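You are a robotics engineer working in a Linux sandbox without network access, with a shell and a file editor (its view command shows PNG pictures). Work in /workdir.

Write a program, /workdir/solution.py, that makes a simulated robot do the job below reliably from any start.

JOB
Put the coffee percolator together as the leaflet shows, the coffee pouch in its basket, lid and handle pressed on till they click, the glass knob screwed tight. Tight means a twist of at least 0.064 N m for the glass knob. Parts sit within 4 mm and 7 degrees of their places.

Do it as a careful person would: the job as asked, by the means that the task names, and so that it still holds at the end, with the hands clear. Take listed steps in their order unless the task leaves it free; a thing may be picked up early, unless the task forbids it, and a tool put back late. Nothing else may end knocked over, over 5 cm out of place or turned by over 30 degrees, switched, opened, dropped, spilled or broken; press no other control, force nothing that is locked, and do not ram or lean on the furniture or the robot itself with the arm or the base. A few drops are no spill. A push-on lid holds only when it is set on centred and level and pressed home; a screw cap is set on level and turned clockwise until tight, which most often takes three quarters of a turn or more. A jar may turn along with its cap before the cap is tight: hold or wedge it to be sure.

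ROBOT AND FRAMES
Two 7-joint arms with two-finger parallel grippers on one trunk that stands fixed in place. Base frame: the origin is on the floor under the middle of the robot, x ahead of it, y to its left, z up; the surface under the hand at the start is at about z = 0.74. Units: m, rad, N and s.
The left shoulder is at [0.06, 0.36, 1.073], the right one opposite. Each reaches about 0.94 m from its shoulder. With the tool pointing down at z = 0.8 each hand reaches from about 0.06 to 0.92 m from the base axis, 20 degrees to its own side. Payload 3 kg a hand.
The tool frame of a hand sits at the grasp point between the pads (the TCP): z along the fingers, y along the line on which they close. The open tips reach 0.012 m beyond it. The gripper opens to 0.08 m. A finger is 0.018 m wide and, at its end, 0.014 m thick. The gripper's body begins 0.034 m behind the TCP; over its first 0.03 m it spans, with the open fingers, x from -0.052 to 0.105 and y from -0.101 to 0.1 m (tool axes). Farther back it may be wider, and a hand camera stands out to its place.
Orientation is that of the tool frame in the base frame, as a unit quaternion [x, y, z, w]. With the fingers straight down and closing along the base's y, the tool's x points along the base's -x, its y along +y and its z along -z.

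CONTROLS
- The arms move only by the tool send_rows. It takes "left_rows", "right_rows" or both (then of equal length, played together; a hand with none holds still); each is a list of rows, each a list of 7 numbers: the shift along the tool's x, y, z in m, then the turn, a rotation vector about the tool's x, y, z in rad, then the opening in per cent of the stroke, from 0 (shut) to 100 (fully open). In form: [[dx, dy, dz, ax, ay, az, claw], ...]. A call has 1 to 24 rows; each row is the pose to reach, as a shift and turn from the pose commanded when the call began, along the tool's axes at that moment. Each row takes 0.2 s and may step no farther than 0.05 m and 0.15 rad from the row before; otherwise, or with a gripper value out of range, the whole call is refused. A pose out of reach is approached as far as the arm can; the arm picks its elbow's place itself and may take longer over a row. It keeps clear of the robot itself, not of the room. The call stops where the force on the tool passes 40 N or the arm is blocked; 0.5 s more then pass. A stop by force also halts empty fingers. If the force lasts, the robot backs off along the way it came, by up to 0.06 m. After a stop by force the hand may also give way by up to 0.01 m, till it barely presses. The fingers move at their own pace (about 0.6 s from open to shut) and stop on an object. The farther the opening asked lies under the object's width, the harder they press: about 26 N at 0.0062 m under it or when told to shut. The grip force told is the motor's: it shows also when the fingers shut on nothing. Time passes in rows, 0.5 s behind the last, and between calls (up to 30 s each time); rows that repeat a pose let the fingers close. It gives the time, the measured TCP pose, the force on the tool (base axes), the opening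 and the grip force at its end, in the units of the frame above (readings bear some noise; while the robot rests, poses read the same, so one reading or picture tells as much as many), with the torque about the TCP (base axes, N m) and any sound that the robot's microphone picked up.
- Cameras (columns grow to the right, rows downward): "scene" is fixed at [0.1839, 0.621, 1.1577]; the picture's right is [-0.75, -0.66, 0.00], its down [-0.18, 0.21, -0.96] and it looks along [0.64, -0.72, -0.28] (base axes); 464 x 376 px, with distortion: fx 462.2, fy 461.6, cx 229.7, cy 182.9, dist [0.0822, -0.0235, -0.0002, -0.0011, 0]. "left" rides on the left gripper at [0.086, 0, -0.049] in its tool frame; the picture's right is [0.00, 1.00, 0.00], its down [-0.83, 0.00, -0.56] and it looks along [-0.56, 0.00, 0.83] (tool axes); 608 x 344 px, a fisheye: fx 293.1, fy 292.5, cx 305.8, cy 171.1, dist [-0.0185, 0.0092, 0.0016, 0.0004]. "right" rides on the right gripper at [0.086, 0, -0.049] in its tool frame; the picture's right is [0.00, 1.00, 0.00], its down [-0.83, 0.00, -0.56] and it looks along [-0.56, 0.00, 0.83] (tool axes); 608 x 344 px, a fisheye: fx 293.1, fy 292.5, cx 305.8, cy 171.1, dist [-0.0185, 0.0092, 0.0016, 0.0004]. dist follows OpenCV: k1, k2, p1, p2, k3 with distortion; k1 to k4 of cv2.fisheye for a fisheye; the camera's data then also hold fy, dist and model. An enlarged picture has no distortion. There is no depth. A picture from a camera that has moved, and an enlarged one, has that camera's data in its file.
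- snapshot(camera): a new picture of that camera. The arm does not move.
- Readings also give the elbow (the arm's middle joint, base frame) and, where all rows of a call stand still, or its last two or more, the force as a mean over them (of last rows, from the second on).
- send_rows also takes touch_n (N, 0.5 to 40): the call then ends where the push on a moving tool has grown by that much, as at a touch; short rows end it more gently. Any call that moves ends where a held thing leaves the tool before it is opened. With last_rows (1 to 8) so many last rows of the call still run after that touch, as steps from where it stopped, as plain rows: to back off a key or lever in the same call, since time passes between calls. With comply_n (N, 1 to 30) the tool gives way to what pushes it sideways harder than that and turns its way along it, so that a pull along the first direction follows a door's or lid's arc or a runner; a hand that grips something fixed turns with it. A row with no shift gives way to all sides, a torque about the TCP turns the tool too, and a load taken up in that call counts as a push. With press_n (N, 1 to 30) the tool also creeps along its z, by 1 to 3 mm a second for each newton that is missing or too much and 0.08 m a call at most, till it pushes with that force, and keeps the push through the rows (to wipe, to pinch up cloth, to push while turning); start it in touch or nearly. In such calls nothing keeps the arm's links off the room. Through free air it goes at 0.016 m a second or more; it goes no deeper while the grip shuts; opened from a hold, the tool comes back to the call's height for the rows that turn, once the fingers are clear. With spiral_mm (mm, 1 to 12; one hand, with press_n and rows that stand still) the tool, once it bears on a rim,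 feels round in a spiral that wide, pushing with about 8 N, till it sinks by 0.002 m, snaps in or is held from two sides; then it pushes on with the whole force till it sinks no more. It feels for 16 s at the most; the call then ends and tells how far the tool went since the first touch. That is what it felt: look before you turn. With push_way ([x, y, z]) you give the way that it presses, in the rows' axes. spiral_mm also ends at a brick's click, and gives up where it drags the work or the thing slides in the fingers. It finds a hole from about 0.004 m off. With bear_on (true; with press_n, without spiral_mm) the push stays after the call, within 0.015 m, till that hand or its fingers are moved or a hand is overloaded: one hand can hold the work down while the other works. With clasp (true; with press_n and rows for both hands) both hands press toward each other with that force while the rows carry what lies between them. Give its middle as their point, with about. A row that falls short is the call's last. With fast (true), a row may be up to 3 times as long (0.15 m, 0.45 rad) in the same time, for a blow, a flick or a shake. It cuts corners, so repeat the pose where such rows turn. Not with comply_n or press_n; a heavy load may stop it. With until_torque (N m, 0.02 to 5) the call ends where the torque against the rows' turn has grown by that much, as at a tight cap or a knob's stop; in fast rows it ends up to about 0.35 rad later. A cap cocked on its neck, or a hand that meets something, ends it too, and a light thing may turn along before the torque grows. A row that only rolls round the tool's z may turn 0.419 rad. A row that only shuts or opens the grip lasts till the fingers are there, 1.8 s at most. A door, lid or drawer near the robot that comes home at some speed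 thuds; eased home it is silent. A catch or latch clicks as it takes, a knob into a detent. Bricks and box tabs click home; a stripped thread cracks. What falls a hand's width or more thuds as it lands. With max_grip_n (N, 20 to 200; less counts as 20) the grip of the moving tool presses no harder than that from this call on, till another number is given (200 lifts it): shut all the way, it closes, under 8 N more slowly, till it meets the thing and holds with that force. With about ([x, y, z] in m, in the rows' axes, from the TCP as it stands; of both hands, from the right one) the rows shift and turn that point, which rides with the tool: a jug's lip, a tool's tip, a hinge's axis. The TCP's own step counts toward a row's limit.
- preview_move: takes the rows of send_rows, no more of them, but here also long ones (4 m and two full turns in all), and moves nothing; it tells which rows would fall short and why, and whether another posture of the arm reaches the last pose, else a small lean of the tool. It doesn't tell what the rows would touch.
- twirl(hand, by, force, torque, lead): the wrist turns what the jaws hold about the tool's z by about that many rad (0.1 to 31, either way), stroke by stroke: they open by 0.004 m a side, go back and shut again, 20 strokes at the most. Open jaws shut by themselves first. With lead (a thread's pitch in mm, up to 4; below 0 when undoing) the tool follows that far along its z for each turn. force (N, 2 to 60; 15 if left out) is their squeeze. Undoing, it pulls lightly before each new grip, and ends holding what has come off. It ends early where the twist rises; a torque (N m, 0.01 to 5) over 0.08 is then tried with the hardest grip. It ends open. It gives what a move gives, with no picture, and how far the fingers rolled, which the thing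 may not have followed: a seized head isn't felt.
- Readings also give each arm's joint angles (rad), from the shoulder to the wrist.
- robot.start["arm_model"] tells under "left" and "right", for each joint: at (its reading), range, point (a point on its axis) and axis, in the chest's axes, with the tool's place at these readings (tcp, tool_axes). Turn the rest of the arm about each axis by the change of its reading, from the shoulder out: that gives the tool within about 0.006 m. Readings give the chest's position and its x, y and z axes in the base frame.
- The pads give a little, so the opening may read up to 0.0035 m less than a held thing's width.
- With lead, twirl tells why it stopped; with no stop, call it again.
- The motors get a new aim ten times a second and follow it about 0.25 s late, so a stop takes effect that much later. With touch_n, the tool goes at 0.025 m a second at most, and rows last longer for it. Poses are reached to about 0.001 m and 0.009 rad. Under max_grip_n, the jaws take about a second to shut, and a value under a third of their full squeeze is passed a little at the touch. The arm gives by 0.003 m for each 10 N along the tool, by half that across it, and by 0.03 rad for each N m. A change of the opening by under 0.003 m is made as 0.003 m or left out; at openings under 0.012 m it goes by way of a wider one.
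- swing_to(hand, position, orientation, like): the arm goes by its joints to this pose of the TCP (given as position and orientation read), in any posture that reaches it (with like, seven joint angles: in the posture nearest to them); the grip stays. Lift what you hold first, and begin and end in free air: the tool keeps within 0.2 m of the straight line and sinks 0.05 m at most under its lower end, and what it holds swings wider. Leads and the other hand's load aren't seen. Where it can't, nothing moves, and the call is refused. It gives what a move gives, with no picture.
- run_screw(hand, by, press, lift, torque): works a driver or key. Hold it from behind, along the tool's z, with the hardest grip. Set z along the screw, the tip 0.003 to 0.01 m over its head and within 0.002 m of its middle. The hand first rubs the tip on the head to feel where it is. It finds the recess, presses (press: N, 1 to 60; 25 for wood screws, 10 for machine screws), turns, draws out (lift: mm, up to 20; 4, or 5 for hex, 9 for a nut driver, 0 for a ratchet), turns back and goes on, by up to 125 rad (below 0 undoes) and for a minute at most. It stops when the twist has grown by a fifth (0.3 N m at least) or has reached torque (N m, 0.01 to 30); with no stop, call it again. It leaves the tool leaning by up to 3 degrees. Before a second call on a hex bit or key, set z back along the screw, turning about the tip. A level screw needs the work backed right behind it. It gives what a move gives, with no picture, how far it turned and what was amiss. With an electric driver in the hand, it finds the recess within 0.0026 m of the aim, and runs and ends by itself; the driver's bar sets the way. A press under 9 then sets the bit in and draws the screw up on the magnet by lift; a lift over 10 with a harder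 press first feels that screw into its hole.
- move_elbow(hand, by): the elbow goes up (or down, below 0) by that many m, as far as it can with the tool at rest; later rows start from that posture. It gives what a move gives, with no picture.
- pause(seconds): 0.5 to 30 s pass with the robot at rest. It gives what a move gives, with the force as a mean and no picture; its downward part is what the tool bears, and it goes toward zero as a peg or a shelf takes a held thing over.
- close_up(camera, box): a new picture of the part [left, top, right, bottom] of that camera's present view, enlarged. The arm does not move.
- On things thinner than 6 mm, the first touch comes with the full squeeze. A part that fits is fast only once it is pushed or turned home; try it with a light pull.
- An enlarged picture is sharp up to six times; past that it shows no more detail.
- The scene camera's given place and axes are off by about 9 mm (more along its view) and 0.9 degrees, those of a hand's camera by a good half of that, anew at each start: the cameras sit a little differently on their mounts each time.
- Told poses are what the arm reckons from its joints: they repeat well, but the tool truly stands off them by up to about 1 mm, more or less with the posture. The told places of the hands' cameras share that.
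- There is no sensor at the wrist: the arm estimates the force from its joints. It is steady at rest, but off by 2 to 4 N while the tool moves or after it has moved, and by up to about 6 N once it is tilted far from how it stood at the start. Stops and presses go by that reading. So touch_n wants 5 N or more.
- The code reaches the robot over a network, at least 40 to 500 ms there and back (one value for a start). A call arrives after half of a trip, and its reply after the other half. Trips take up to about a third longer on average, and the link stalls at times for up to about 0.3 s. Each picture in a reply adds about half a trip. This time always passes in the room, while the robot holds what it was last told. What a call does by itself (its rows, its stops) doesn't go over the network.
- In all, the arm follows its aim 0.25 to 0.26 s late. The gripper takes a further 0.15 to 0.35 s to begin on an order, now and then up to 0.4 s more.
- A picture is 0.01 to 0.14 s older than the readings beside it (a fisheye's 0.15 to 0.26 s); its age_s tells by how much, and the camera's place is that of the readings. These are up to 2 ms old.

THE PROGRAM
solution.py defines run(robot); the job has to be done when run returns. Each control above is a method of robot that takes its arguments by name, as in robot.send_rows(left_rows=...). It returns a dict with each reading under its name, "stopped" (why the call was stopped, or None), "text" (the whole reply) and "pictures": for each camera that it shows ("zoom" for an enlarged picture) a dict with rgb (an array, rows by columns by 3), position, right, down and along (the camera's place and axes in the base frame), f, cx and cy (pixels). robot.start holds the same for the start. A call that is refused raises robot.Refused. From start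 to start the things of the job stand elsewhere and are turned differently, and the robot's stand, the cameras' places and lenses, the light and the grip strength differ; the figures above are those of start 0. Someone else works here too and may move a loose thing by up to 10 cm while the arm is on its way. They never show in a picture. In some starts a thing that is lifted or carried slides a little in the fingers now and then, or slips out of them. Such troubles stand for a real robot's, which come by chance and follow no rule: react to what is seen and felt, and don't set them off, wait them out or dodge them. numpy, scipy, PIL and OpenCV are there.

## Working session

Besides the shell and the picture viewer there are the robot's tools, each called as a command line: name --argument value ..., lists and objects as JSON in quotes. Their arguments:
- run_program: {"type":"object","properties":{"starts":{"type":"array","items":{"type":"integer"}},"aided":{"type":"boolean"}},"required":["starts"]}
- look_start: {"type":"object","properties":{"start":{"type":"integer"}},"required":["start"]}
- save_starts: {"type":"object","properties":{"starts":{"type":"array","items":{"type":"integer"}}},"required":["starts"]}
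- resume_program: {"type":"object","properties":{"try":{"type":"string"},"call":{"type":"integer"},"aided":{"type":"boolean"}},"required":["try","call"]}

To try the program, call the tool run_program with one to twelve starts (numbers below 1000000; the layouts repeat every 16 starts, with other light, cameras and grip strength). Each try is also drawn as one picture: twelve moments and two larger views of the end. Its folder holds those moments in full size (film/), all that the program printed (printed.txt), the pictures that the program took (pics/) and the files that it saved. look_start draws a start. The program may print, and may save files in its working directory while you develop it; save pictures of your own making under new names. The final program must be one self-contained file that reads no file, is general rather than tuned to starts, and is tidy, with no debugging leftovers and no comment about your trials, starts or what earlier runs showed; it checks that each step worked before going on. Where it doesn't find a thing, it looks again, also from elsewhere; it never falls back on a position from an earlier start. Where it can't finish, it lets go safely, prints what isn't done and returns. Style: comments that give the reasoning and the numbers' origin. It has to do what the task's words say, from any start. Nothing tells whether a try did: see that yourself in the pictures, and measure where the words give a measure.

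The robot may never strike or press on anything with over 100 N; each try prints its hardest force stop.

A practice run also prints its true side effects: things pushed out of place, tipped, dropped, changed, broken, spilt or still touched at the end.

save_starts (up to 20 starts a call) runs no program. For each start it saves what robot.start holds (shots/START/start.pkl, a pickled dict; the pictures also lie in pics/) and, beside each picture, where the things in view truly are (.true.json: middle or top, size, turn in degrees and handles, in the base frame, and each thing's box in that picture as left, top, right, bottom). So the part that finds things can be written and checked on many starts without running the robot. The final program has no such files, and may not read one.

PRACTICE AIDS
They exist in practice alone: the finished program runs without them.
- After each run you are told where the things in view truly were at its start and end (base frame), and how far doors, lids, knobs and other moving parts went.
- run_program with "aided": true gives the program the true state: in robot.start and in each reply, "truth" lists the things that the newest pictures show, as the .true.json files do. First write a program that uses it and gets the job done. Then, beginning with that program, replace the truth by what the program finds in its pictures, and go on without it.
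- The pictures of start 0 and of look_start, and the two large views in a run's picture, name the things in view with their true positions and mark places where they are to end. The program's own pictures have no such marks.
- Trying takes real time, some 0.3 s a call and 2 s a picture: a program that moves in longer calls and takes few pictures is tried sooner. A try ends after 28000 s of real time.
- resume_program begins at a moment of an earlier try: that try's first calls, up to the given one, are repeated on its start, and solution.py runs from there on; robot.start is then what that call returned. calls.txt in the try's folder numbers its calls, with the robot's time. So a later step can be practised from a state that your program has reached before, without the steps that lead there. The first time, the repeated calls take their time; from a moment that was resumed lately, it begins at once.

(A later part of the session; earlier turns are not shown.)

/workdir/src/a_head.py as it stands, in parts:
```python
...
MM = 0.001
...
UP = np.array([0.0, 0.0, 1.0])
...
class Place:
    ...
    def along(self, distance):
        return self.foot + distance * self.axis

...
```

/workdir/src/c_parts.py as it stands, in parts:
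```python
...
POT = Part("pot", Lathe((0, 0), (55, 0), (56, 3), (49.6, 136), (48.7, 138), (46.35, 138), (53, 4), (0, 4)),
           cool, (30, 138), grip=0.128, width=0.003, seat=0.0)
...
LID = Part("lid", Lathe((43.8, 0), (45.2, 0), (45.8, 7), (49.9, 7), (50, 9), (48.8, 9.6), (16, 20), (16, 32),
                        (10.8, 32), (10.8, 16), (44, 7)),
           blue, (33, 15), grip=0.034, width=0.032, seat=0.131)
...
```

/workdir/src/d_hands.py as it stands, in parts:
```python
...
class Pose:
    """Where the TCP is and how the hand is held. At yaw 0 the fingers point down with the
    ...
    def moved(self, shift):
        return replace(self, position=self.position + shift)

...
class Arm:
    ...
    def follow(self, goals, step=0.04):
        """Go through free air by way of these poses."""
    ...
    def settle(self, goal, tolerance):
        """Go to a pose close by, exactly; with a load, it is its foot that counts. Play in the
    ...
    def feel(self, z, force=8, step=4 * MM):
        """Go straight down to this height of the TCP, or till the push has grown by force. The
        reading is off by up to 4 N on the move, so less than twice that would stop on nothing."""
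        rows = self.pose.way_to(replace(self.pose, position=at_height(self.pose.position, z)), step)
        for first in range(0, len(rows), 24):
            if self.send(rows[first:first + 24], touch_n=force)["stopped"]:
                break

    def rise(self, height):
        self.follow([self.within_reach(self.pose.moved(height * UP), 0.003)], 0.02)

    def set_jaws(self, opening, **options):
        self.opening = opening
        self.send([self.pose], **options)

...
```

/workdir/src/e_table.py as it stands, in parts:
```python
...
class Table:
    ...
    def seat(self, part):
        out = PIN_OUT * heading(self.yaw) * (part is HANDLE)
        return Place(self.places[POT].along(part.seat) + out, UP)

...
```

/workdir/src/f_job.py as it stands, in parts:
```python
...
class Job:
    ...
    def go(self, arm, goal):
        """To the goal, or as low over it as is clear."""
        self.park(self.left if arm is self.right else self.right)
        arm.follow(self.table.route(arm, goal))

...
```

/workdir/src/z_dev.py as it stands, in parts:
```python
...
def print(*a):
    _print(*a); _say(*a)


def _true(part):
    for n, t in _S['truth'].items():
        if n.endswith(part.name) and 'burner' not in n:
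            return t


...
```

```bash
cd /workdir && cat src/b_vision.py; cat src/z_dev.py
```

```text
# ---------------------------------------------------------------------------------- shapes


class Lathe:
    """A solid of revolution, given by its cross-section: (radius, height) in mm, out along the
    bottom, up the outside, in over the top and down the bore. Flutes, coils or folds take the
    true edges up to rough mm from it."""

    CELL = 0.25 * MM

    def __init__(self, *section, rough=0.3):
        self.section, self.rough = np.array(section, float) * MM, rough * MM
        self.radius, self.height = self.section.max(axis=0)
        solid = np.zeros((int(self.height / self.CELL) + 5, int(self.radius / self.CELL) + 5), np.uint8)
        cv2.fillPoly(solid, [np.round(self.section / self.CELL + [0, 2]).astype(np.int32)], 1)
        # Shaved by a cell, so that a point on the surface doesn't hide itself.
        self.solid = cv2.erode(solid, np.ones((3, 3), np.uint8)) > 0
        self.sides = np.roll(self.section, -1, axis=0) - self.section
        self.normals = unit(self.sides[:, ::-1] * [1, -1])
        outline = np.vstack([np.linspace(corner, corner + side, int(np.linalg.norm(side) / SKIN) + 1, endpoint=False)
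                             for corner, side in zip(self.section, self.sides)])
        self.skin = np.vstack([ring(r, z, int(2 * np.pi * r / SKIN) + 1) for r, z in outline])

    def hides(self, place, points, eye):
        """Which of the points this solid hides from the eye."""
        frame = place.frame()
        start = (points - place.foot) @ frame
        way = unit(eye - points) @ frame
        # Each ray is followed through the ball round the solid.
        ball = np.hypot(self.radius, self.height / 2)
        entry = np.maximum(0.7 * MM, ((self.height / 2 * UP - start) * way).sum(axis=1) - ball)
        steps = entry[:, None] + np.arange(0, 2 * ball, 0.8 * MM)
        x, y, z = (start[:, k, None] + way[:, k, None] * steps for k in range(3))
        rows = np.clip(z / self.CELL + 2.5, 0, self.solid.shape[0] - 1).astype(int)
        columns = np.minimum(np.hypot(x, y) / self.CELL + 0.5, self.solid.shape[1] - 1).astype(int)
        return self.solid[rows, columns].any(axis=1)

    def surface(self, place):
        return place.foot + self.skin @ place.frame().T

    def screen(self, place):
        return lambda points, eye: self.hides(place, points, eye)

    def edges(self, place, eye, spacing):
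        """Points on the edges that show from the eye, and the edges' directions there."""
        frame = place.frame()
        ex, ey, ez = (eye - place.foot) @ frame
        out, toward = np.hypot(ex, ey) + 1e-9, np.arctan2(ey, ex)
        points, ways = [], []
        for k, (r, z) in enumerate(self.section):
            before, after = self.normals[k - 1], self.normals[k]
            if r > 0 and before[0] * after[1] > before[1] * after[0]:
                # A corner that stands out of the section is a circle. A sharp one always shows
                # as an edge, a blunt one only where the surface turns away from the eye.
                count = max(12, int(2 * np.pi * r / spacing))
                angle = toward + (np.arange(count) + 0.5) * 2 * np.pi / count
                sight = np.column_stack([out * np.cos(angle - toward) - r, np.full(count, ez - z)])
                first, second = sight @ before > 0, sight @ after > 0
                angle = angle[(first | second) if before @ after < 0.6 else (first != second)]
                points.append(np.column_stack([r * np.cos(angle), r * np.sin(angle), 0 * angle + z]))
                ways.append(np.column_stack([-np.sin(angle), np.cos(angle), 0 * angle]))
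            if after[0] > 0.05:
                # An outward side is a cone, whose outline is two straight lines.
                cosine = (r - after[1] * (ez - z) / after[0]) / out
                count = int(np.linalg.norm(self.sides[k]) / spacing + 0.5)
                if abs(cosine) < 1 and count:
                    line = self.section[k] + (np.arange(count)[:, None] + 0.5) / count * self.sides[k]
                    for angle in toward + np.array([-1, 1]) * np.arccos(cosine):
                        plane = np.array([heading(angle), UP])
                        points.append(line @ plane)
                        ways.append(np.tile(unit(self.sides[k]) @ plane, (count, 1)))
        points, ways = place.foot + np.vstack(points) @ frame.T, np.vstack(ways) @ frame.T
        shown = ~self.hides(place, points, eye)
        return points[shown], ways[shown]


# -------------------------------------------------------------------------------- pictures


def sample(image, pixels):
    """The image's values at these pixels; zero outside it."""
    shape = pixels.shape[:-1]
    flat = np.clip(pixels.reshape(-1, 2), -9, 9999).astype(np.float32)
    # OpenCV's remap takes fewer than 32768 points a row.
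    padded = np.vstack([flat, np.zeros((-len(flat) % 256 + 256, 2), np.float32)]).reshape(-1, 256, 2)
    values = cv2.remap(image, padded, None, cv2.INTER_LINEAR)
    return values.reshape(-1, *image.shape[2:])[:len(flat)].reshape(shape + image.shape[2:])


def disc(radius):
    return cv2.getStructuringElement(cv2.MORPH_ELLIPSE, (2 * round(radius) + 1,) * 2)


class View:
    """An enlarged picture, which is a plain pinhole's, the place of its camera, and the screen
    that its own hand makes. A screen tells which of some points it hides from an eye."""

    # A step in the logarithm of the light of this much a pixel counts as half an edge. The
    # wood's grain and the soft shadows stay well under it.
    EDGE = 0.03

    def __init__(self, picture, mount, hand):
        self.picture, self.hand, self.focal = picture, hand, picture["f"]
        self.centre = np.array([picture["cx"], picture["cy"]])
        self.remount(mount)
        # With logarithms, an edge counts as much in the dark pot as in the sun.
        self.light = np.log(cv2.GaussianBlur(picture["rgb"].astype(np.float32), (0, 0), 0.8) + 10)
        dx, dy = (cv2.Sobel(self.light, -1, k, 1 - k, scale=1 / 8) for k in (1, 0))
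        self.slopes = np.dstack([(dx * dx).mean(2), (dx * dy).mean(2), (dy * dy).mean(2)])
        self.fields = {}

    def remount(self, mount):
        """Correct the camera's told place by a shift and a turn along its own axes."""
        told = np.array([self.picture[k] for k in ("right", "down", "along")])
        self.eye = self.picture["position"] + mount[:3] @ told
        self.axes = turn(mount[3:]).T @ told

    def pixels(self, points):
        local = (points - self.eye) @ self.axes.T
        return self.centre + self.focal * local[..., :2] / np.maximum(local[..., 2:], 1e-3)

    def pixel_size(self, point):
        return max((point - self.eye) @ self.axes[2], 0.03) / self.focal

    def shows(self, points):
        pixels = self.pixels(points)
        inside = ((pixels > 2) & (pixels < np.array(self.light.shape[1::-1]) - 3)).all(axis=-1)
        return inside & ~self.hand(points, self.eye)

    @cached_property
    def colours(self):
        """Each pixel's brightness, warmth (red over blue) and redness (red over green), as
        logarithms less the table's. That takes out the light and the camera's colour cast.
        Brightness is taken against the pixels round about, which takes out the shadows too."""
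        red, green, blue = cv2.split(self.light)
        light = (red + green + blue) / 3
        around = cv2.medianBlur((light * 40).astype(np.uint8), 91) / np.float32(40)
        table = self.pixels(TABLE_SPOTS[self.shows(TABLE_SPOTS)])
        return [plane - np.median(sample(plane, table)) for plane in (light - around, red - blue, red - green)]

    def silhouette(self, skin):
        """A mask of the pixels that a thing with this skin covers."""
        mask = np.zeros(self.light.shape[:2], np.float32)
        x, y = np.round(self.pixels(skin)).astype(int).T
        inside = (x >= 0) & (y >= 0) & (x < mask.shape[1]) & (y < mask.shape[0])
        mask[y[inside], x[inside]] = 1
        return cv2.erode(cv2.dilate(mask, disc(12)), disc(10))

    def across(self, points, ways):
        """In the picture, the unit normals of edges that run these ways."""
        run = unit(self.pixels(points + MM * ways) - self.pixels(points))
        return run[:, ::-1] * [1, -1]

    def field(self, blur):
        """Each pixel's edge as a vector at twice its angle and at most 1 long, smeared over
        about blur pixels. Along a line it adds up; on dots and noise it cancels."""
        blur = max(1, round(blur))
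        if blur not in self.fields:
            xx, xy, yy = cv2.split(self.slopes)
            field = np.dstack([xx - yy, 2 * xy]) / (xx + yy + self.EDGE ** 2)[..., None]
            field = cv2.GaussianBlur(field, (0, 0), blur) * np.hypot(1, blur / 1.5)
            self.fields[blur] = field / np.maximum(1, np.linalg.norm(field, axis=2, keepdims=True))
        return self.fields[blur]

    def support(self, points, ways, shifts, step):
        """For each shift of these edges, how well the picture bears them out (0 to 1)."""
        nx, ny = self.across(points, ways).T
        field = self.field(0.5 * step / self.pixel_size(points.mean(axis=0)))
        found = sample(field, self.pixels(points + shifts[:, None]))
        return (found[..., 0] * (nx * nx - ny * ny) + found[..., 1] * 2 * nx * ny).mean(axis=1)

    def nearest_edges(self, points, ways, reach):
        """For each point, the best edge of its direction within reach pixels: where it is, its
        normal, and its strength (0 for none)."""
        pixels, normals = self.pixels(points), self.across(points, ways)
        offsets = np.arange(-np.ceil(reach) - 1, np.ceil(reach) + 1.5)
        xx, xy, yy = np.moveaxis(sample(self.slopes, pixels[:, None] + offsets[:, None] * normals[:, None]), 2, 0)
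        nx, ny = normals[:, :1], normals[:, 1:]
        energy = np.maximum(xx * nx * nx + 2 * xy * nx * ny + yy * ny * ny, 0)
        strength = energy / (energy + self.EDGE ** 2) * (energy > 0.8 * (xx + yy))
        left, middle, right = (np.sqrt(energy[:, k:len(offsets) - 2 + k]) for k in range(3))
        peak = (middle >= left) & (middle > right)
        offsets = offsets[1:-1] + peak * 0.5 * (right - left) / np.where(peak, 2 * middle - left - right, 1)
        strength = strength[:, 1:-1] * peak
        pick = np.arange(len(points)), np.argmax(strength * np.exp(-(offsets / reach) ** 2), axis=1)
        return pixels + offsets[pick][:, None] * normals, normals, strength[pick]


def visible_edges(view, shape, place, spacing, screens):
    points, ways = shape.edges(place, view.eye, spacing)
    shown = view.shows(points)
    for screen in screens:
        shown &= ~screen(points, view.eye)
    return points[shown], ways[shown]


def fit(views, shape, place, slack, lean=0.0, screens=(), reach=2 * MM):
    """Move the shape from a place that is right within about reach till its edges lie on those
    in the views. slack (x, y, z) and lean tell how far it can truly be off in each way; zero
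    holds it. The result's match is the share of its edges that were found."""
    slack = np.array([*slack, lean, lean]) + 1e-9
    first, sideways = place, np.array(square_to(place.axis))
    middle = first.along(shape.height / 2)

    def moved(change):
        spin = turn(change[3:] @ sideways)
        return lambda points: middle + change[:3] + (points - middle) @ spin.T

    change, match = np.zeros(5), 0.0
    for share in (1, 0.7, 0.5, 0.3, 0.15, 0, 0):
        rows, misses, hits = [np.diag(1 / slack)], [-change / slack], []
        for view in views:
            size = view.pixel_size(middle)
            points, ways = visible_edges(view, shape, place, 5 * size, screens)
            if len(points) < 12:
                continue
            span = max(1.8, max(share * reach, 1.5 * shape.rough) / size)
            found, normals, strength = view.nearest_edges(points, ways, span)
            miss = ((found - view.pixels(points)) * normals).sum(axis=1)
            # Neighbouring points share their errors, so each counts as good to 2 pixels only.
            weight = np.sqrt(strength / (1 + (miss / (0.4 * span)) ** 2)) / 2
            slopes = [((view.pixels(moved(nudge)(points)) - view.pixels(points)) * normals).sum(axis=1) / 1e-5
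                      for nudge in 1e-5 * np.eye(5)]
            rows.append(np.column_stack(slopes) * weight[:, None])
            misses.append(miss * weight)
            hits.append(np.sqrt(strength) * (np.abs(miss) < max(1.0, shape.rough / size)))
        if not hits:
            return replace(first, match=0.0)
        change = change + slack * np.linalg.lstsq(np.vstack(rows) * slack, np.concatenate(misses), rcond=None)[0]
        place = Place(moved(change)(first.foot), turn(change[3:] @ sideways) @ first.axis)
        match = float(np.concatenate(hits).mean())
    return replace(place, match=match)


def locate(views, shape, place, spans, lean=0.0, screens=()):
    """Find the shape within spans (x, y, z) of the place: try a grid of shifts, a finer one
    round each of the best few, and fit from there. Several are followed up because the two
    edges of a thin wall are easily taken for each other."""
    spacing = (shape.radius + shape.height) / 20
    edges = [(view, *visible_edges(view, shape, place, spacing, screens)) for view in views]

    def scores(shifts, step):
        return sum((view.support(points, ways, shifts, step) for view, points, ways in edges if len(points)),
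                   np.zeros(len(shifts)))

    step = max(1.2 * MM, max(spans) / 10)
    coarse = grid(spans, step)
    fine = grid(np.minimum(spans, step), step / 3)
    remaining, results = scores(coarse, step), []
    while len(results) < 4 and remaining.max() > -1:
        shift = coarse[np.argmax(remaining)]
        remaining[np.linalg.norm(coarse - shift, axis=1) < 1.9 * step] = -1
        shift = shift + fine[np.argmax(scores(shift + fine, step / 3))]
        results.append(fit(views, shape, place.moved(shift), spans, lean, screens,
                           reach=step / 2 + lean * (shape.radius + shape.height / 2)))
    return max(results, key=lambda result: result.match)


def calibrate(views, shape, place, screens):
    """The camera's error on its mount, and the place of a shape that it saw from all sides: only
    with the right mount do the views agree on that place. Also gives how far they still differ."""
    mount, spans = np.zeros(6), (0.015, 0.015, 0.01)
    top = shape.height * UP
    for _ in range(3):
        seen = []
        for view in views:
            view.remount(mount)
            found = locate([view], shape, place, spans, screens=screens)
            seen.append(view.axes @ (found.foot + top - view.eye))

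        def misses(guess):
            for view in views:
                view.remount(guess[:6])
            apart = [view.eye + point @ view.axes - top - at_height(guess[6:], TABLE) for view, point in zip(views, seen)]
            # A view is good to about 0.3 mm; the task puts the mount's error at 5 mm and 0.009 rad.
            return np.concatenate([np.ravel(apart) / (0.3 * MM), guess[:3] / (5 * MM), guess[3:6] / 0.009])

        best = least_squares(misses, [*mount, *place.foot[:2]], x_scale=MM, loss="soft_l1")
        mount, place, spans = best.x[:6], Place(at_height(best.x[6:], TABLE), UP), (3 * MM,) * 3
    return mount, place, np.abs(best.fun[:-6]).max() * 0.3 * MM


# ======================================================================== development hooks
import time as _time, traceback as _tb, sys as _sys, pickle as _pickle
np.set_printoptions(precision=4, suppress=True, linewidth=170)
_S = dict(truth={}, calls=0, clock=0.0, n=0, last=None, log=[])
_NAMES = {id(p.shape): p for p in (POT, *STEPS)}


class _Proxy:
    def __init__(self, robot):
        self._r, self.start, self.Refused = robot, robot.start, robot.Refused
        self._take(robot.start)

    def _take(self, r):
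        for t in r.get('truth') or []:
            _S['truth'][t['name']] = t
        _S['clock'] = r.get('clock', _S['clock'])

    def __getattr__(self, name):
        def call(**kw):
            _S['calls'] += 1
            r = getattr(self._r, name)(**kw)
            self._take(r)
            heard = [l for l in r['text'].split('\n') if l.startswith('heard')]
            opts = {k: v for k, v in kw.items() if not k.endswith('rows')}
            if name == 'send_rows' and (heard or r['stopped'] or opts):
                h = 'left' if 'left_rows' in kw else 'right'
                _say('  send', h[0], opts, np.array(r[h + '_position']), 'F', r[h + '_force'], 'w', r[h + '_width'], *heard, (r['stopped'] or '')[:60])
            elif heard:
                _say('  ', name, *heard)
            return r
        return call


def _say(*a):
    _print('[%d %.0fs]' % (_S['calls'], _S['clock']), *a, file=_OUT, flush=True)


_print, _OUT = print, open('dev.txt', 'w')


def print(*a):
    _print(*a); _say(*a)


def _true(part):
    for n, t in _S['truth'].items():
        if n.endswith(part.name) and 'burner' not in n:
            return t


_locate = locate


def locate(views, shape, place, spans, lean=0.0, screens=()):
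    r = _locate(views, shape, place, spans, lean, screens)
    who = _sys._getframe(1).f_code.co_name
    if who == 'calibrate':
        return r
    if who == '<genexpr>':
        who = _sys._getframe(2).f_code.co_name
    part = _NAMES.get(id(shape)); name = part.name if part else 'pin'; t = part and _true(part); err = ''
    if t:
        c = np.array(t['centre']) + (0.002 * heading(np.radians(t['yaw'])) if part is POT else 0)
        err = 'err %s tilt %s' % (np.round((middle(part, r) - c) / MM, 1), t['tilt'])
        a = [a for a in _S['job'].arms if a.part is part]
        if a and who == 'measure_load':
            err += ' TRUE-vs-grip(tool) %s' % np.round((a[0].pose.inward(c) - middle(part, a[0].hold)) / MM, 1)
    _say('  see', who, name, 'm%.2f' % r.match, 'at', r.foot, 'moved', np.round((r.foot - place.foot) / MM, 1), 'lean %.1f' % np.degrees(np.arccos(min(1, r.axis @ place.axis))), err)
    v = views[0]; im = v.picture['rgb'].copy()
    P, W = visible_edges(v, shape, r, 7 * v.pixel_size(r.foot), screens)
    if len(P):
        f, n, s = v.nearest_edges(P, W, max(1.8, shape.rough / v.pixel_size(r.foot)))
        for u, ss in zip(v.pixels(P), s):
            cv2.circle(im, tuple(np.round(u * 16).astype(int).tolist()), 14, (0, 255, 0) if ss > .25 else (255, 0, 0), -1, cv2.LINE_AA, 4)
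    cv2.putText(im, '%d %s %s %.2f' % (_S['calls'], who, name, r.match), (4, 22), 0, 0.7, (255, 255, 0), 2)
    _S['n'] += 1
    cv2.imwrite('see_%03d_%03d_%s_%s.jpg' % (_S['calls'], _S['n'], who, name), im[..., ::-1])
    _S['log'].append(dict(call=_S['calls'], who=who, name=name, place=(place.foot, place.axis), found=(r.foot, r.axis, r.match), truth=t,
                          arms={a.name: (a.pose.position, a.pose.angles(), a.width, a.mount, a.part and a.part.name, a.hold and (a.hold.foot, a.hold.axis)) for a in _S['job'].arms},
                          arm=_S.get('arm'), pot=_S['job'].table.places[POT].foot if POT in _S['job'].table.places else None, yaw=_S['job'].table.yaw))
    return r


def _wrap(cls, name, before=None, after=None):
    f = getattr(cls, name)

    def g(self, *a, **k):
        if before: before(self, *a, **k)
        r = f(self, *a, **k)
        if after: after(self, r, *a, **k)
        return r
    setattr(cls, name, g)


def _desc(g):
    return 'None' if g is None else '%s%s tilt%.0f roll%.0f yaw%.0f cost%.1f' % (g.arm.name, '' if g.direct else '*', *np.degrees([g.pose.tilt, g.pose.roll, g.pose.yaw]), g.cost)


_wrap(Arm, 'zoom', before=lambda s, *a: _S.update(arm=s.name))
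_wrap(Table, 'survey', after=lambda s, r, v: _say('survey', 'front %.3f yaw %.0f' % (s.front, np.degrees(s.yaw)), *['%s %.2f (%.3f,%.3f)%s' % (p.name, q.match, *middle(p, q)[:2], ' LIES' * bool(q.lies() and p is not HANDLE)) for p, q in s.places.items()]))
_wrap(Job, 'calibrate', after=lambda s, r, arm: _say('calibrated', arm.name, np.round(arm.mount * 1e3, 1), s.table.places[POT].foot, 'miss %.2f' % (_S['miss'] * 1e3)))
_wrap(Job, 'pick', after=lambda s, r, part, *a: _say('picked', part.name, _desc(r), 'hold', np.round(r.arm.hold.foot * 1e3, 1)))
_wrap(Job, 'set_down', after=lambda s, r, arm, *a: _say('set down at', arm.pose.position))
_wrap(Job, 'fit', before=lambda s, part: _say('=== FIT', part.name))
_wrap(Job, 'lower', after=lambda s, r, arm, seat, entry, end, *a: _say('lowered: left %.1f (entry %.1f end %.1f)' % (r * 1e3, entry * 1e3, end * 1e3), 'xy off', np.round((arm.held().foot - seat)[:2] * 1e3, 2), 'hold', np.round(arm.hold.foot * 1e3, 1), np.round(arm.hold.axis, 3)))
_wrap(Job, 'is_seated', after=lambda s, r, arm, part: _say('seated', part.name, r, _true(part) and {k: _true(part)[k] for k in ('centre', 'tilt', 'foot_top_z')}))
_wrap(Arm, 'settle', before=lambda s, *a: _S.update(c0=_S['calls']), after=lambda s, r, goal, *a: _say('  settled in', _S['calls'] - _S['c0'], np.round((s.pose.position - goal.position) * 1e3, 2), np.round((s.pose.angles() - goal.angles()) * 1e3, 1)))
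_calibrate, _pot_yaw = calibrate, pot_yaw


def calibrate(*a):
    r = _calibrate(*a); _S['miss'] = r[2]
    return r


def pot_yaw(*a):
    r = _pot_yaw(*a); t = _true(POT)
    _say('  pot yaw %.0f' % np.degrees(r), t and t['yaw'])
    return r


def run(robot):
    t0 = _time.time()
    try:
        _S['job'] = Job(_Proxy(robot))
        _S['job'].run()
    except Exception:
        print(_tb.format_exc()[-1500:])
    _pickle.dump(_S['log'], open('log.pkl', 'wb'))
    _say('FINAL', *['%s %s t%s' % (p.name, _true(p)['centre'], _true(p)['tilt']) for p in (POT, *STEPS) if _true(p)])
    _say('END real %.0fs cpu %.0fs' % (_time.time() - t0, _time.process_time()))
```

```bash
cd /workdir && cat dev/mkres.py; echo ------; cat /tmp/s1.py; echo ------; cat dev/vt.py; echo -----; cat dev/ed.py; echo ----; cat rep.sh; cat build.sh
```

```text
"""mkres.py RUN CALL [snippet.py]: dev build that takes up a run's state at CALL, then runs the snippet (default: go on)"""
import sys,re,glob,subprocess,pickle
run,call=sys.argv[1],int(sys.argv[2]); snip=open(sys.argv[3]).read() if len(sys.argv)>3 else 'go_on()'
d=glob.glob('/workdir/runs/'+run)[0]; mounts={}; fitted=[]; survey=None
for l in open(d+'/dev.txt'):
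    m=re.match(r'\[(\d+) ',l)
    if not m or int(m.group(1))>call: continue
    m=re.search(r'calibrated (\w+) \[([^\]]*)\]',l)
    if m: mounts[m.group(1)]=[float(x)/1e3 for x in m.group(2).split()]
    m=re.search(r'seated (\w+) True',l)
    if m and m.group(1) not in fitted: fitted.append(m.group(1))
E=[e for e in pickle.load(open(d+'/log.pkl','rb')) if e['call']<=call and e['pot'] is not None][-1]
subprocess.run(['/workdir/build.sh','dev'])
open('/workdir/solution.py','a').write(f'''

def run(robot):
    t0 = _time.time()
    p = _Proxy(robot)
    p.start = dict(p.pause(seconds=0.5)); p.start['pictures'] = {{h: p.snapshot(camera=h)['pictures'][h] for h in ('left', 'right')}}
    job = _S['job'] = Job(p); table = job.table; P = {{q.name: q for q in (POT, *STEPS)}}
    for arm in job.arms:
        arm.mount, arm.calibrated, arm.opening = np.array({mounts}[arm.name]), True, arm.width
        arm.pose = replace(arm.pose, yaw={ {h:float(a[1][0]) for h,a in E['arms'].items()} }[arm.name]); arm.read(p.start)
    table.fitted = [P[n] for n in {fitted}]
    table.places[POT], table.yaw, table.front = Place(np.array({E['pot'].tolist()}), UP), {float(E['yaw'])}, 0.53
    def go_on(count=9):
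        for part in [q for q in STEPS if q not in table.fitted][:count]:
            if not job.step(part): print('FAILED', part.name); break
        job.withdraw()
    try:
        exec({snip!r}, {{**globals(), **locals()}})
    except Exception:
        print(_tb.format_exc()[-1500:])
    _pickle.dump(_S['log'], open('log.pkl', 'wb'))
    _say('FINAL', *['%s %s t%s' % (p.name, _true(p)['centre'], _true(p)['tilt']) for p in (POT, *STEPS) if _true(p)])
''')
print(mounts.keys(),fitted)
------
arm=job.right; pot=table.places[POT]
def rep(tag):
    r=p.pause(seconds=1); p.snapshot(camera='scene'); p.snapshot(camera=arm.name)
    print(tag, r[arm.name+'_force'], r[arm.name+'_width'], r[arm.name+'_finger_force'], [(q.name,_true(q)['centre'],_true(q)['tilt']) for q in (POT,table.fitted[-1])])
for grip in (0.1405,):
    wall=pot.along(grip)+0.048*heading(-np.pi/2+0.0)
    pose=Pose(wall,0.0,0.0,-0.048)
    job.go(arm,pose.moved(.05*UP)); arm.set_jaws(.019); arm.settle(pose.moved(.02*UP),.5*MM); arm.feel(pose.position[2]); arm.set_jaws(0,max_grip_n=200); rep('gripped')
    arm.follow([pose.moved(.012*UP)],.004); rep('lifted')
    arm.follow([pose.moved(np.array([-.06,0,.012]))],.01); rep('moved x')
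    arm.follow([pose.moved(np.array([-.06,.06,.012]))],.01); rep('moved y')
    arm.follow([pose.moved(np.array([-.06,.06,.05]))],.02); rep('up')
    arm.feel(pose.position[2]); rep('down'); arm.set_jaws(.019); arm.rise(.05); rep('free')
------
import sys,pickle,glob,time,re
import numpy as np,cv2
np.set_printoptions(precision=4,suppress=True,linewidth=170)
def load(*names):
    src=''.join(open('/workdir/src/'+n).read() for n in names); exec(compile(src,'src','exec'),globals())
import os
load(*sorted(f for f in os.listdir('/workdir/src') if re.match(r'[a-y]_.*\.py$',f)))
def draw(view,items,size=608,tag=''):
    k=size/view.picture['rgb'].shape[1]
    im=cv2.resize(view.picture['rgb'],None,fx=k,fy=k,interpolation=cv2.INTER_CUBIC if k>1 else cv2.INTER_AREA)
    for shape,place,*scr in items:
        P,W=visible_edges(view,shape,place,7*view.pixel_size(place.foot)/k,scr[0] if scr else ())
        if not len(P): continue
        f,n,s=view.nearest_edges(P,W,1.8)
        for u,ss in zip(view.pixels(P),s):
            cv2.circle(im,tuple(np.round(((u+.5)*k-.5)*16).astype(int).tolist()),10,(0,255,0) if ss>.25 else (255,0,0),-1,cv2.LINE_AA,4)
    cv2.putText(im,tag,(4,16),0,0.5,(255,255,0)); return im
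def show(ims,cols,out='/tmp/a.png'):
    h=max(i.shape[0] for i in ims); w=max(i.shape[1] for i in ims)
    M=np.zeros((h*((len(ims)+cols-1)//cols),w*cols,3),np.uint8)
    for k,i in enumerate(ims): M[k//cols*h:k//cols*h+i.shape[0],k%cols*w:k%cols*w+i.shape[1]]=i
    cv2.imwrite(out,M[...,::-1])
def truth(e,k):
    return [t for t in e['r']['truth'] if t['name'].endswith(k) and 'burner' not in t['name']][0]
def log(run): return pickle.load(open(glob.glob('/workdir/runs/'+run)[0]+'/log.pkl','rb'))
class FakeRobot:
    start=pickle.load(open('/workdir/shots/0/start.pkl','rb'))
def mkview(e,mount=np.zeros(6)):
    a=Arm(FakeRobot,e['cam']); a.read(e['r']); return View(e['pic'],mount,hand_screen(a.pose,a.width))
def layout(s):
    import json
    T={}
    for f in glob.glob(f'/workdir/shots/{s%16}/pics/*.true.json'):
        for t in json.load(open(f))['things']: T[t['name']]=t
    return T
def tplace(part,T):
    t=[t for n,t in T.items() if n.endswith(part.name) and 'burner' not in n][0]; c=np.array(t['centre']); a=np.radians(t['yaw'])
    if part is HANDLE: return Place(c+heading(a)*.0455,-heading(a))
    if part is POT: return Place(at_height(c+.002*heading(a),TABLE),UP,a)
    return Place(at_height(c,TABLE),UP)
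import json
def entries(pat):
    for d in sorted(glob.glob('/workdir/runs/'+pat)):
        if not os.path.exists(d+'/log.pkl'): continue
        for e in pickle.load(open(d+'/log.pkl','rb')): e['dir']=d; yield e
def eview(e):
    k=sum(1 for l in open(e['dir']+'/calls.txt') if 'close_up' in l and int(l.split()[0])<=e['call'])
    f=sorted(glob.glob(e['dir']+'/pics/*_zoom.png'),key=lambda f:int(f.split('/')[-1].split('_')[0]))[k-1][:-4]; j=json.load(open(f+'.json'))
    pic={k:np.array(j[k]) for k in('position','right','down','along','f','cx','cy')}; pic['rgb']=cv2.imread(f+'.png')[...,::-1].copy()
    p,a,w,m,_,_=e['arms'][e['arm']]; return View(pic,m,hand_screen(Pose(p,*a),w))
def epose(e):
    p,a,*_=e['arms'][e['arm']]; return Pose(p,*a)
PARTS={p.name:p for p in (POT,*STEPS)}
def wides(d):
    """all survey views of a run folder: (call, View)"""
    d=glob.glob('/workdir/runs/'+d)[0]; txt=open(d+('/dev.txt' if os.path.exists(d+'/dev.txt') else '/printed.txt')).read(); M={}
    for m in re.finditer(r'\[(\d+) \d+s\] calibrated (\w+) \[([^\]]*)\]',txt): M[m.group(2)]=(int(m.group(1)),np.array(m.group(3).split(),float)/1e3)
    calls=[int(l.split()[0]) for l in open(d+'/calls.txt') if 'close_up' in l]
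    F=sorted(glob.glob(d+'/pics/*_zoom.png'),key=lambda f:int(f.split('/')[-1].split('_')[0])); out=[]
    for c,f in zip(calls,F):
        j=json.load(open(f[:-4]+'.json'))
        if j['position'][2]<1.10 or abs(j['right'][1])<.99 or j['f']>600: continue
        pic={k:np.array(j[k]) for k in('position','right','down','along','f','cx','cy')}; pic['rgb']=cv2.imread(f)[...,::-1].copy()
        R=np.array([pic[k] for k in('right','down','along')]).T@CAMERA_AXES; y,r,p=Rotation.from_matrix(R).as_euler('ZXY')
        pose=Pose(pic['position']-R@CAMERA,y,wrap(np.pi-p),r); h='left' if pic['position'][1]>-.06 else 'right'
        out.append((c,View(pic,M[h][1] if h in M and c>M[h][0] else np.zeros(6),hand_screen(pose,.03))))
    return out
def dsurvey(tb): return ' | '.join('%s %.2f (%.3f,%.3f)%s'%(p.name,q.match,*middle(p,q)[:2],' lies %.0f %.0f'%(np.degrees(bearing(q.axis)),np.degrees(np.arcsin(q.axis[2]))) if q.lies() else '') for p,q in tb.places.items())
-----
def sub(p,*pairs):
    p='/workdir/src/'+p; s=open(p).read()
    for a,b in zip(pairs[::2],pairs[1::2]):
        assert s.count(a)==1,(a,s.count(a)); s=s.replace(a,b)
    open(p,'w').write(s)
def between(p,a,b,new):
    p='/workdir/src/'+p; s=open(p).read(); i=s.index(a); j=s.index(b,i) if b else len(s)
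    open(p,'w').write(s[:i]+new+s[j:])
----
#!/bin/bash
# rep.sh RUN [regex]: the main lines of each start of a run
for d in /workdir/runs/$1_*; do echo "##### $d"; grep -E "${2:-Trouble|Traceback|Error|Mishap|seated .* False|doesn|END|thud|TRUE|lowered|set down}" $d/dev.txt | cut -c1-${3:-200}; done
#!/bin/bash
# build.sh [dev]: join the modules into solution.py
cd /workdir; cat src/[a-y]_*.py > solution.py; [ "$1" = dev ] && cat src/z_dev.py >> solution.py; python3 -m py_compile solution.py && wc -l solution.py
```

resume_program --try "026_start12" --call 198 --aided true

```text
start 12: the program ran to its end; ended at 425 s after 43 calls; force stops 0; side effects: none; picture: runs/027_start12/film.png
truly, at the start (base frame, m): percolator pot middle [0.688, -0.04, 0.809], turned -155.0 degrees; pump stem middle [0.595, 0.155, 0.811], turned -50.0 degrees; basket spring middle [0.626, 0.231, 0.749], turned 160.0 degrees; coffee basket middle [0.758, 0.133, 0.76], turned 94.0 degrees; coffee pouch middle [0.635, 0.335, 0.753], turned -78.0 degrees; spreader plate middle [0.609, -0.261, 0.748], turned -60.0 degrees; percolator lid middle [0.742, -0.259, 0.756], turned 8.0 degrees; glass knob middle [0.828, -0.348, 0.756], turned -91.0 degrees; wooden handle middle [0.571, -0.377, 0.753], turned -91.0 degrees
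truly, at the end (base frame, m): percolator pot middle [0.627, 0.02, 0.809], turned -153.0 degrees; pump stem middle [0.626, 0.018, 0.815], turned -150.0 degrees; coffee basket middle [0.626, 0.019, 0.844], turned -8.0 degrees; spreader plate middle [0.626, 0.019, 0.872], turned 49.0 degrees; percolator lid middle [0.742, -0.259, 0.756], turned 8.0 degrees; glass knob middle [0.828, -0.348, 0.756], turned -91.0 degrees; wooden handle middle [0.571, -0.377, 0.753], turned -91.0 degrees; burner grate middle [0.735, 0.728, 0.965], turned 0.0 degrees; burner cap middle [0.734, 0.728, 0.954], turned 0.0 degrees; leaflet middle [1.066, -0.018, 0.873], turned -78.0 degrees
gripped [-0.1, 0.1, 1.0] 0.0023 28.9 [('pot', [0.686, -0.041, 0.809], 0), ('plate', [0.686, -0.043, 0.872], 0)]
lifted [-1.0, -0.5, -6.8] 0.0026 28.7 [('pot', [0.687, -0.046, 0.817], 4), ('plate', [0.687, -0.043, 0.879], 4)]
moved x [1.2, 0.5, -5.9] 0.0026 28.6 [('pot', [0.627, -0.047, 0.816], 4), ('plate', [0.627, -0.044, 0.879], 4)]
moved y [0.2, -1.0, -6.2] 0.0026 28.8 [('pot', [0.627, 0.013, 0.817], 5), ('plate', [0.627, 0.017, 0.88], 5)]
up [-0.4, 0.2, -4.5] 0.003 29.1 [('pot', [0.627, 0.013, 0.854], 6), ('plate', [0.626, 0.018, 0.917], 6)]
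down [-0.1, -0.3, -0.6] 0.0023 29.1 [('pot', [0.627, 0.02, 0.809], 0), ('plate', [0.626, 0.019, 0.872], 0)]
free [-0.8, 0.5, 1.1] 0.0191 0.0 [('pot', [0.627, 0.02, 0.809], 0), ('plate', [0.626, 0.019, 0.872], 0)]
```

```bash
cd /workdir && cat > /tmp/s2.py <<'EOF'
arm=job.right; pot=table.places[POT]
def rep(tag):
    r=p.pause(seconds=1); p.snapshot(camera='scene'); p.snapshot(camera=arm.name)
    print(tag, r[arm.name+'_force'], r[arm.name+'_width'], r[arm.name+'_finger_force'], [(q.name,_true(q)['centre'],_true(q)['tilt']) for q in (POT,LID,table.fitted[-1])])
top=table.fitted[-1]
pose=Pose(table.seat(top).along(top.grip),0.0)
job.go(arm,pose.moved(.05*UP)); arm.set_jaws(.048); arm.settle(pose.moved(.03*UP),.5*MM); arm.feel(pose.position[2]); arm.set_jaws(0,max_grip_n=200); rep('gripped')
arm.follow([pose.moved(.012*UP)],.004); rep('lifted')
arm.follow([pose.moved(np.array([-.06,0,.012]))],.04); rep('moved x')
arm.follow([pose.moved(np.array([-.06,.1,.012]))],.04); rep('moved y')
arm.follow([pose.moved(np.array([-.06,.1,.05]))],.04); rep('up')
arm.feel(pose.position[2]); rep('down'); arm.set_jaws(.048); arm.rise(.05); rep('free')
EOF
python3 dev/mkres.py 026_start12 225 /tmp/s2.py
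```

```text
1696 solution.py
dict_keys(['right', 'left']) ['stem', 'spring', 'basket', 'pouch', 'plate', 'lid']
```

resume_program --try "026_start12" --call 225 --aided true

```text
start 12: the program ran to its end; ended at 467 s after 41 calls; force stops 0; side effects: none; picture: runs/028_start12/film.png
truly, at the start (base frame, m): percolator pot middle [0.688, -0.04, 0.809], turned -155.0 degrees; pump stem middle [0.595, 0.155, 0.811], turned -50.0 degrees; basket spring middle [0.626, 0.231, 0.749], turned 160.0 degrees; coffee basket middle [0.758, 0.133, 0.76], turned 94.0 degrees; coffee pouch middle [0.635, 0.335, 0.753], turned -78.0 degrees; spreader plate middle [0.609, -0.261, 0.748], turned -60.0 degrees; percolator lid middle [0.742, -0.259, 0.756], turned 8.0 degrees; glass knob middle [0.828, -0.348, 0.756], turned -91.0 degrees; wooden handle middle [0.571, -0.377, 0.753], turned -91.0 degrees
truly, at the end (base frame, m): percolator pot middle [0.616, 0.059, 0.809], turned -163.0 degrees; pump stem middle [0.613, 0.058, 0.815], turned -160.0 degrees; spreader plate middle [0.613, 0.058, 0.872], turned 37.0 degrees; percolator lid middle [0.614, 0.059, 0.887], turned 108.0 degrees; glass knob middle [0.828, -0.348, 0.756], turned -91.0 degrees; wooden handle middle [0.571, -0.377, 0.753], turned -91.0 degrees; burner grate middle [0.735, 0.728, 0.965], turned 0.0 degrees; burner cap middle [0.734, 0.728, 0.954], turned 0.0 degrees
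gripped [-0.9, 0.2, 1.6] 0.031 29.6 [('pot', [0.688, -0.04, 0.809], 0), ('lid', [0.686, -0.041, 0.887], 0), ('lid', [0.686, -0.041, 0.887], 0)]
lifted [0.2, -0.7, -5.9] 0.031 28.7 [('pot', [0.688, -0.039, 0.821], 0), ('lid', [0.687, -0.04, 0.899], 0), ('lid', [0.687, -0.04, 0.899], 0)]
moved x [-0.7, -0.7, -5.6] 0.03 26.8 [('pot', [0.621, -0.04, 0.82], 5), ('lid', [0.626, -0.041, 0.898], 5), ('lid', [0.626, -0.041, 0.898], 5)]
moved y [-1.6, -0.9, -6.5] 0.03 26.5 [('pot', [0.621, 0.06, 0.82], 5), ('lid', [0.626, 0.059, 0.898], 5), ('lid', [0.626, 0.059, 0.898], 5)]
up [-0.2, 0.0, -5.8] 0.03 26.4 [('pot', [0.621, 0.059, 0.857], 5), ('lid', [0.626, 0.059, 0.935], 5), ('lid', [0.626, 0.059, 0.935], 5)]
down [-0.8, -0.5, -4.9] 0.03 26.6 [('pot', [0.622, 0.059, 0.813], 5), ('lid', [0.626, 0.059, 0.891], 5), ('lid', [0.626, 0.059, 0.891], 5)]
free [-0.4, -1.2, -0.6] 0.0482 0.0 [('pot', [0.616, 0.059, 0.809], 0), ('lid', [0.614, 0.059, 0.887], 0), ('lid', [0.614, 0.059, 0.887], 0)]
```

```bash
cd /workdir && python3 dev/mkres.py 026_start12 342 /tmp/s2.py
```

```text
1696 solution.py
dict_keys(['right', 'left']) ['stem', 'spring', 'basket', 'pouch', 'plate', 'lid', 'knob']
```

resume_program --try "026_start12" --call 342 --aided true

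```text
start 12: the program ran to its end; ended at 674 s after 40 calls; force stops 0; side effects: none; picture: runs/029_start12/film.png
truly, at the start (base frame, m): percolator pot middle [0.688, -0.04, 0.809], turned -155.0 degrees; pump stem middle [0.595, 0.155, 0.811], turned -50.0 degrees; basket spring middle [0.626, 0.231, 0.749], turned 160.0 degrees; coffee basket middle [0.758, 0.133, 0.76], turned 94.0 degrees; coffee pouch middle [0.635, 0.335, 0.753], turned -78.0 degrees; spreader plate middle [0.609, -0.261, 0.748], turned -60.0 degrees; percolator lid middle [0.742, -0.259, 0.756], turned 8.0 degrees; glass knob middle [0.828, -0.348, 0.756], turned -91.0 degrees; wooden handle middle [0.571, -0.377, 0.753], turned -91.0 degrees
truly, at the end (base frame, m): percolator pot middle [0.623, 0.061, 0.809], turned -106.0 degrees; pump stem middle [0.623, 0.059, 0.815], turned -102.0 degrees; spreader plate middle [0.623, 0.059, 0.872], turned 97.0 degrees; percolator lid middle [0.622, 0.059, 0.887], turned 165.0 degrees; glass knob middle [0.622, 0.059, 0.913], turned -107.0 degrees; wooden handle middle [0.571, -0.377, 0.753], turned -91.0 degrees; burner grate middle [0.735, 0.728, 0.965], turned 0.0 degrees; burner cap middle [0.734, 0.728, 0.954], turned 0.0 degrees
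truly, parts that move: red gift box left inner wall turns from 90 (shut) to 0 (open) degrees: -0 at the start, -0 to -0 on the way, -0 at the end
gripped [0.0, 0.6, 1.6] 0.0307 29.1 [('pot', [0.683, -0.039, 0.809], 0), ('lid', [0.682, -0.041, 0.887], 0), ('knob', [0.682, -0.041, 0.913], 0)]
lifted [-0.6, -1.0, -7.1] 0.0307 29.0 [('pot', [0.683, -0.039, 0.82], 0), ('lid', [0.682, -0.041, 0.898], 0), ('knob', [0.682, -0.041, 0.924], 0)]
moved x [-0.7, 0.4, -5.6] 0.0307 28.9 [('pot', [0.623, -0.039, 0.82], 0), ('lid', [0.622, -0.041, 0.898], 0), ('knob', [0.622, -0.041, 0.924], 0)]
moved y [-0.3, -0.5, -4.6] 0.0307 29.1 [('pot', [0.622, 0.06, 0.82], 0), ('lid', [0.622, 0.058, 0.898], 0), ('knob', [0.622, 0.059, 0.925], 0)]
up [0.0, 0.1, -5.8] 0.0307 29.0 [('pot', [0.623, 0.061, 0.859], 0), ('lid', [0.622, 0.059, 0.937], 0), ('knob', [0.622, 0.059, 0.964], 0)]
down [-2.0, 0.1, -3.9] 0.0307 29.1 [('pot', [0.623, 0.061, 0.809], 0), ('lid', [0.622, 0.059, 0.887], 0), ('knob', [0.622, 0.059, 0.914], 0)]
free [0.5, -0.2, 0.2] 0.0479 0.1 [('pot', [0.623, 0.061, 0.809], 0), ('lid', [0.622, 0.059, 0.887], 0), ('knob', [0.622, 0.059, 0.913], 0)]
```

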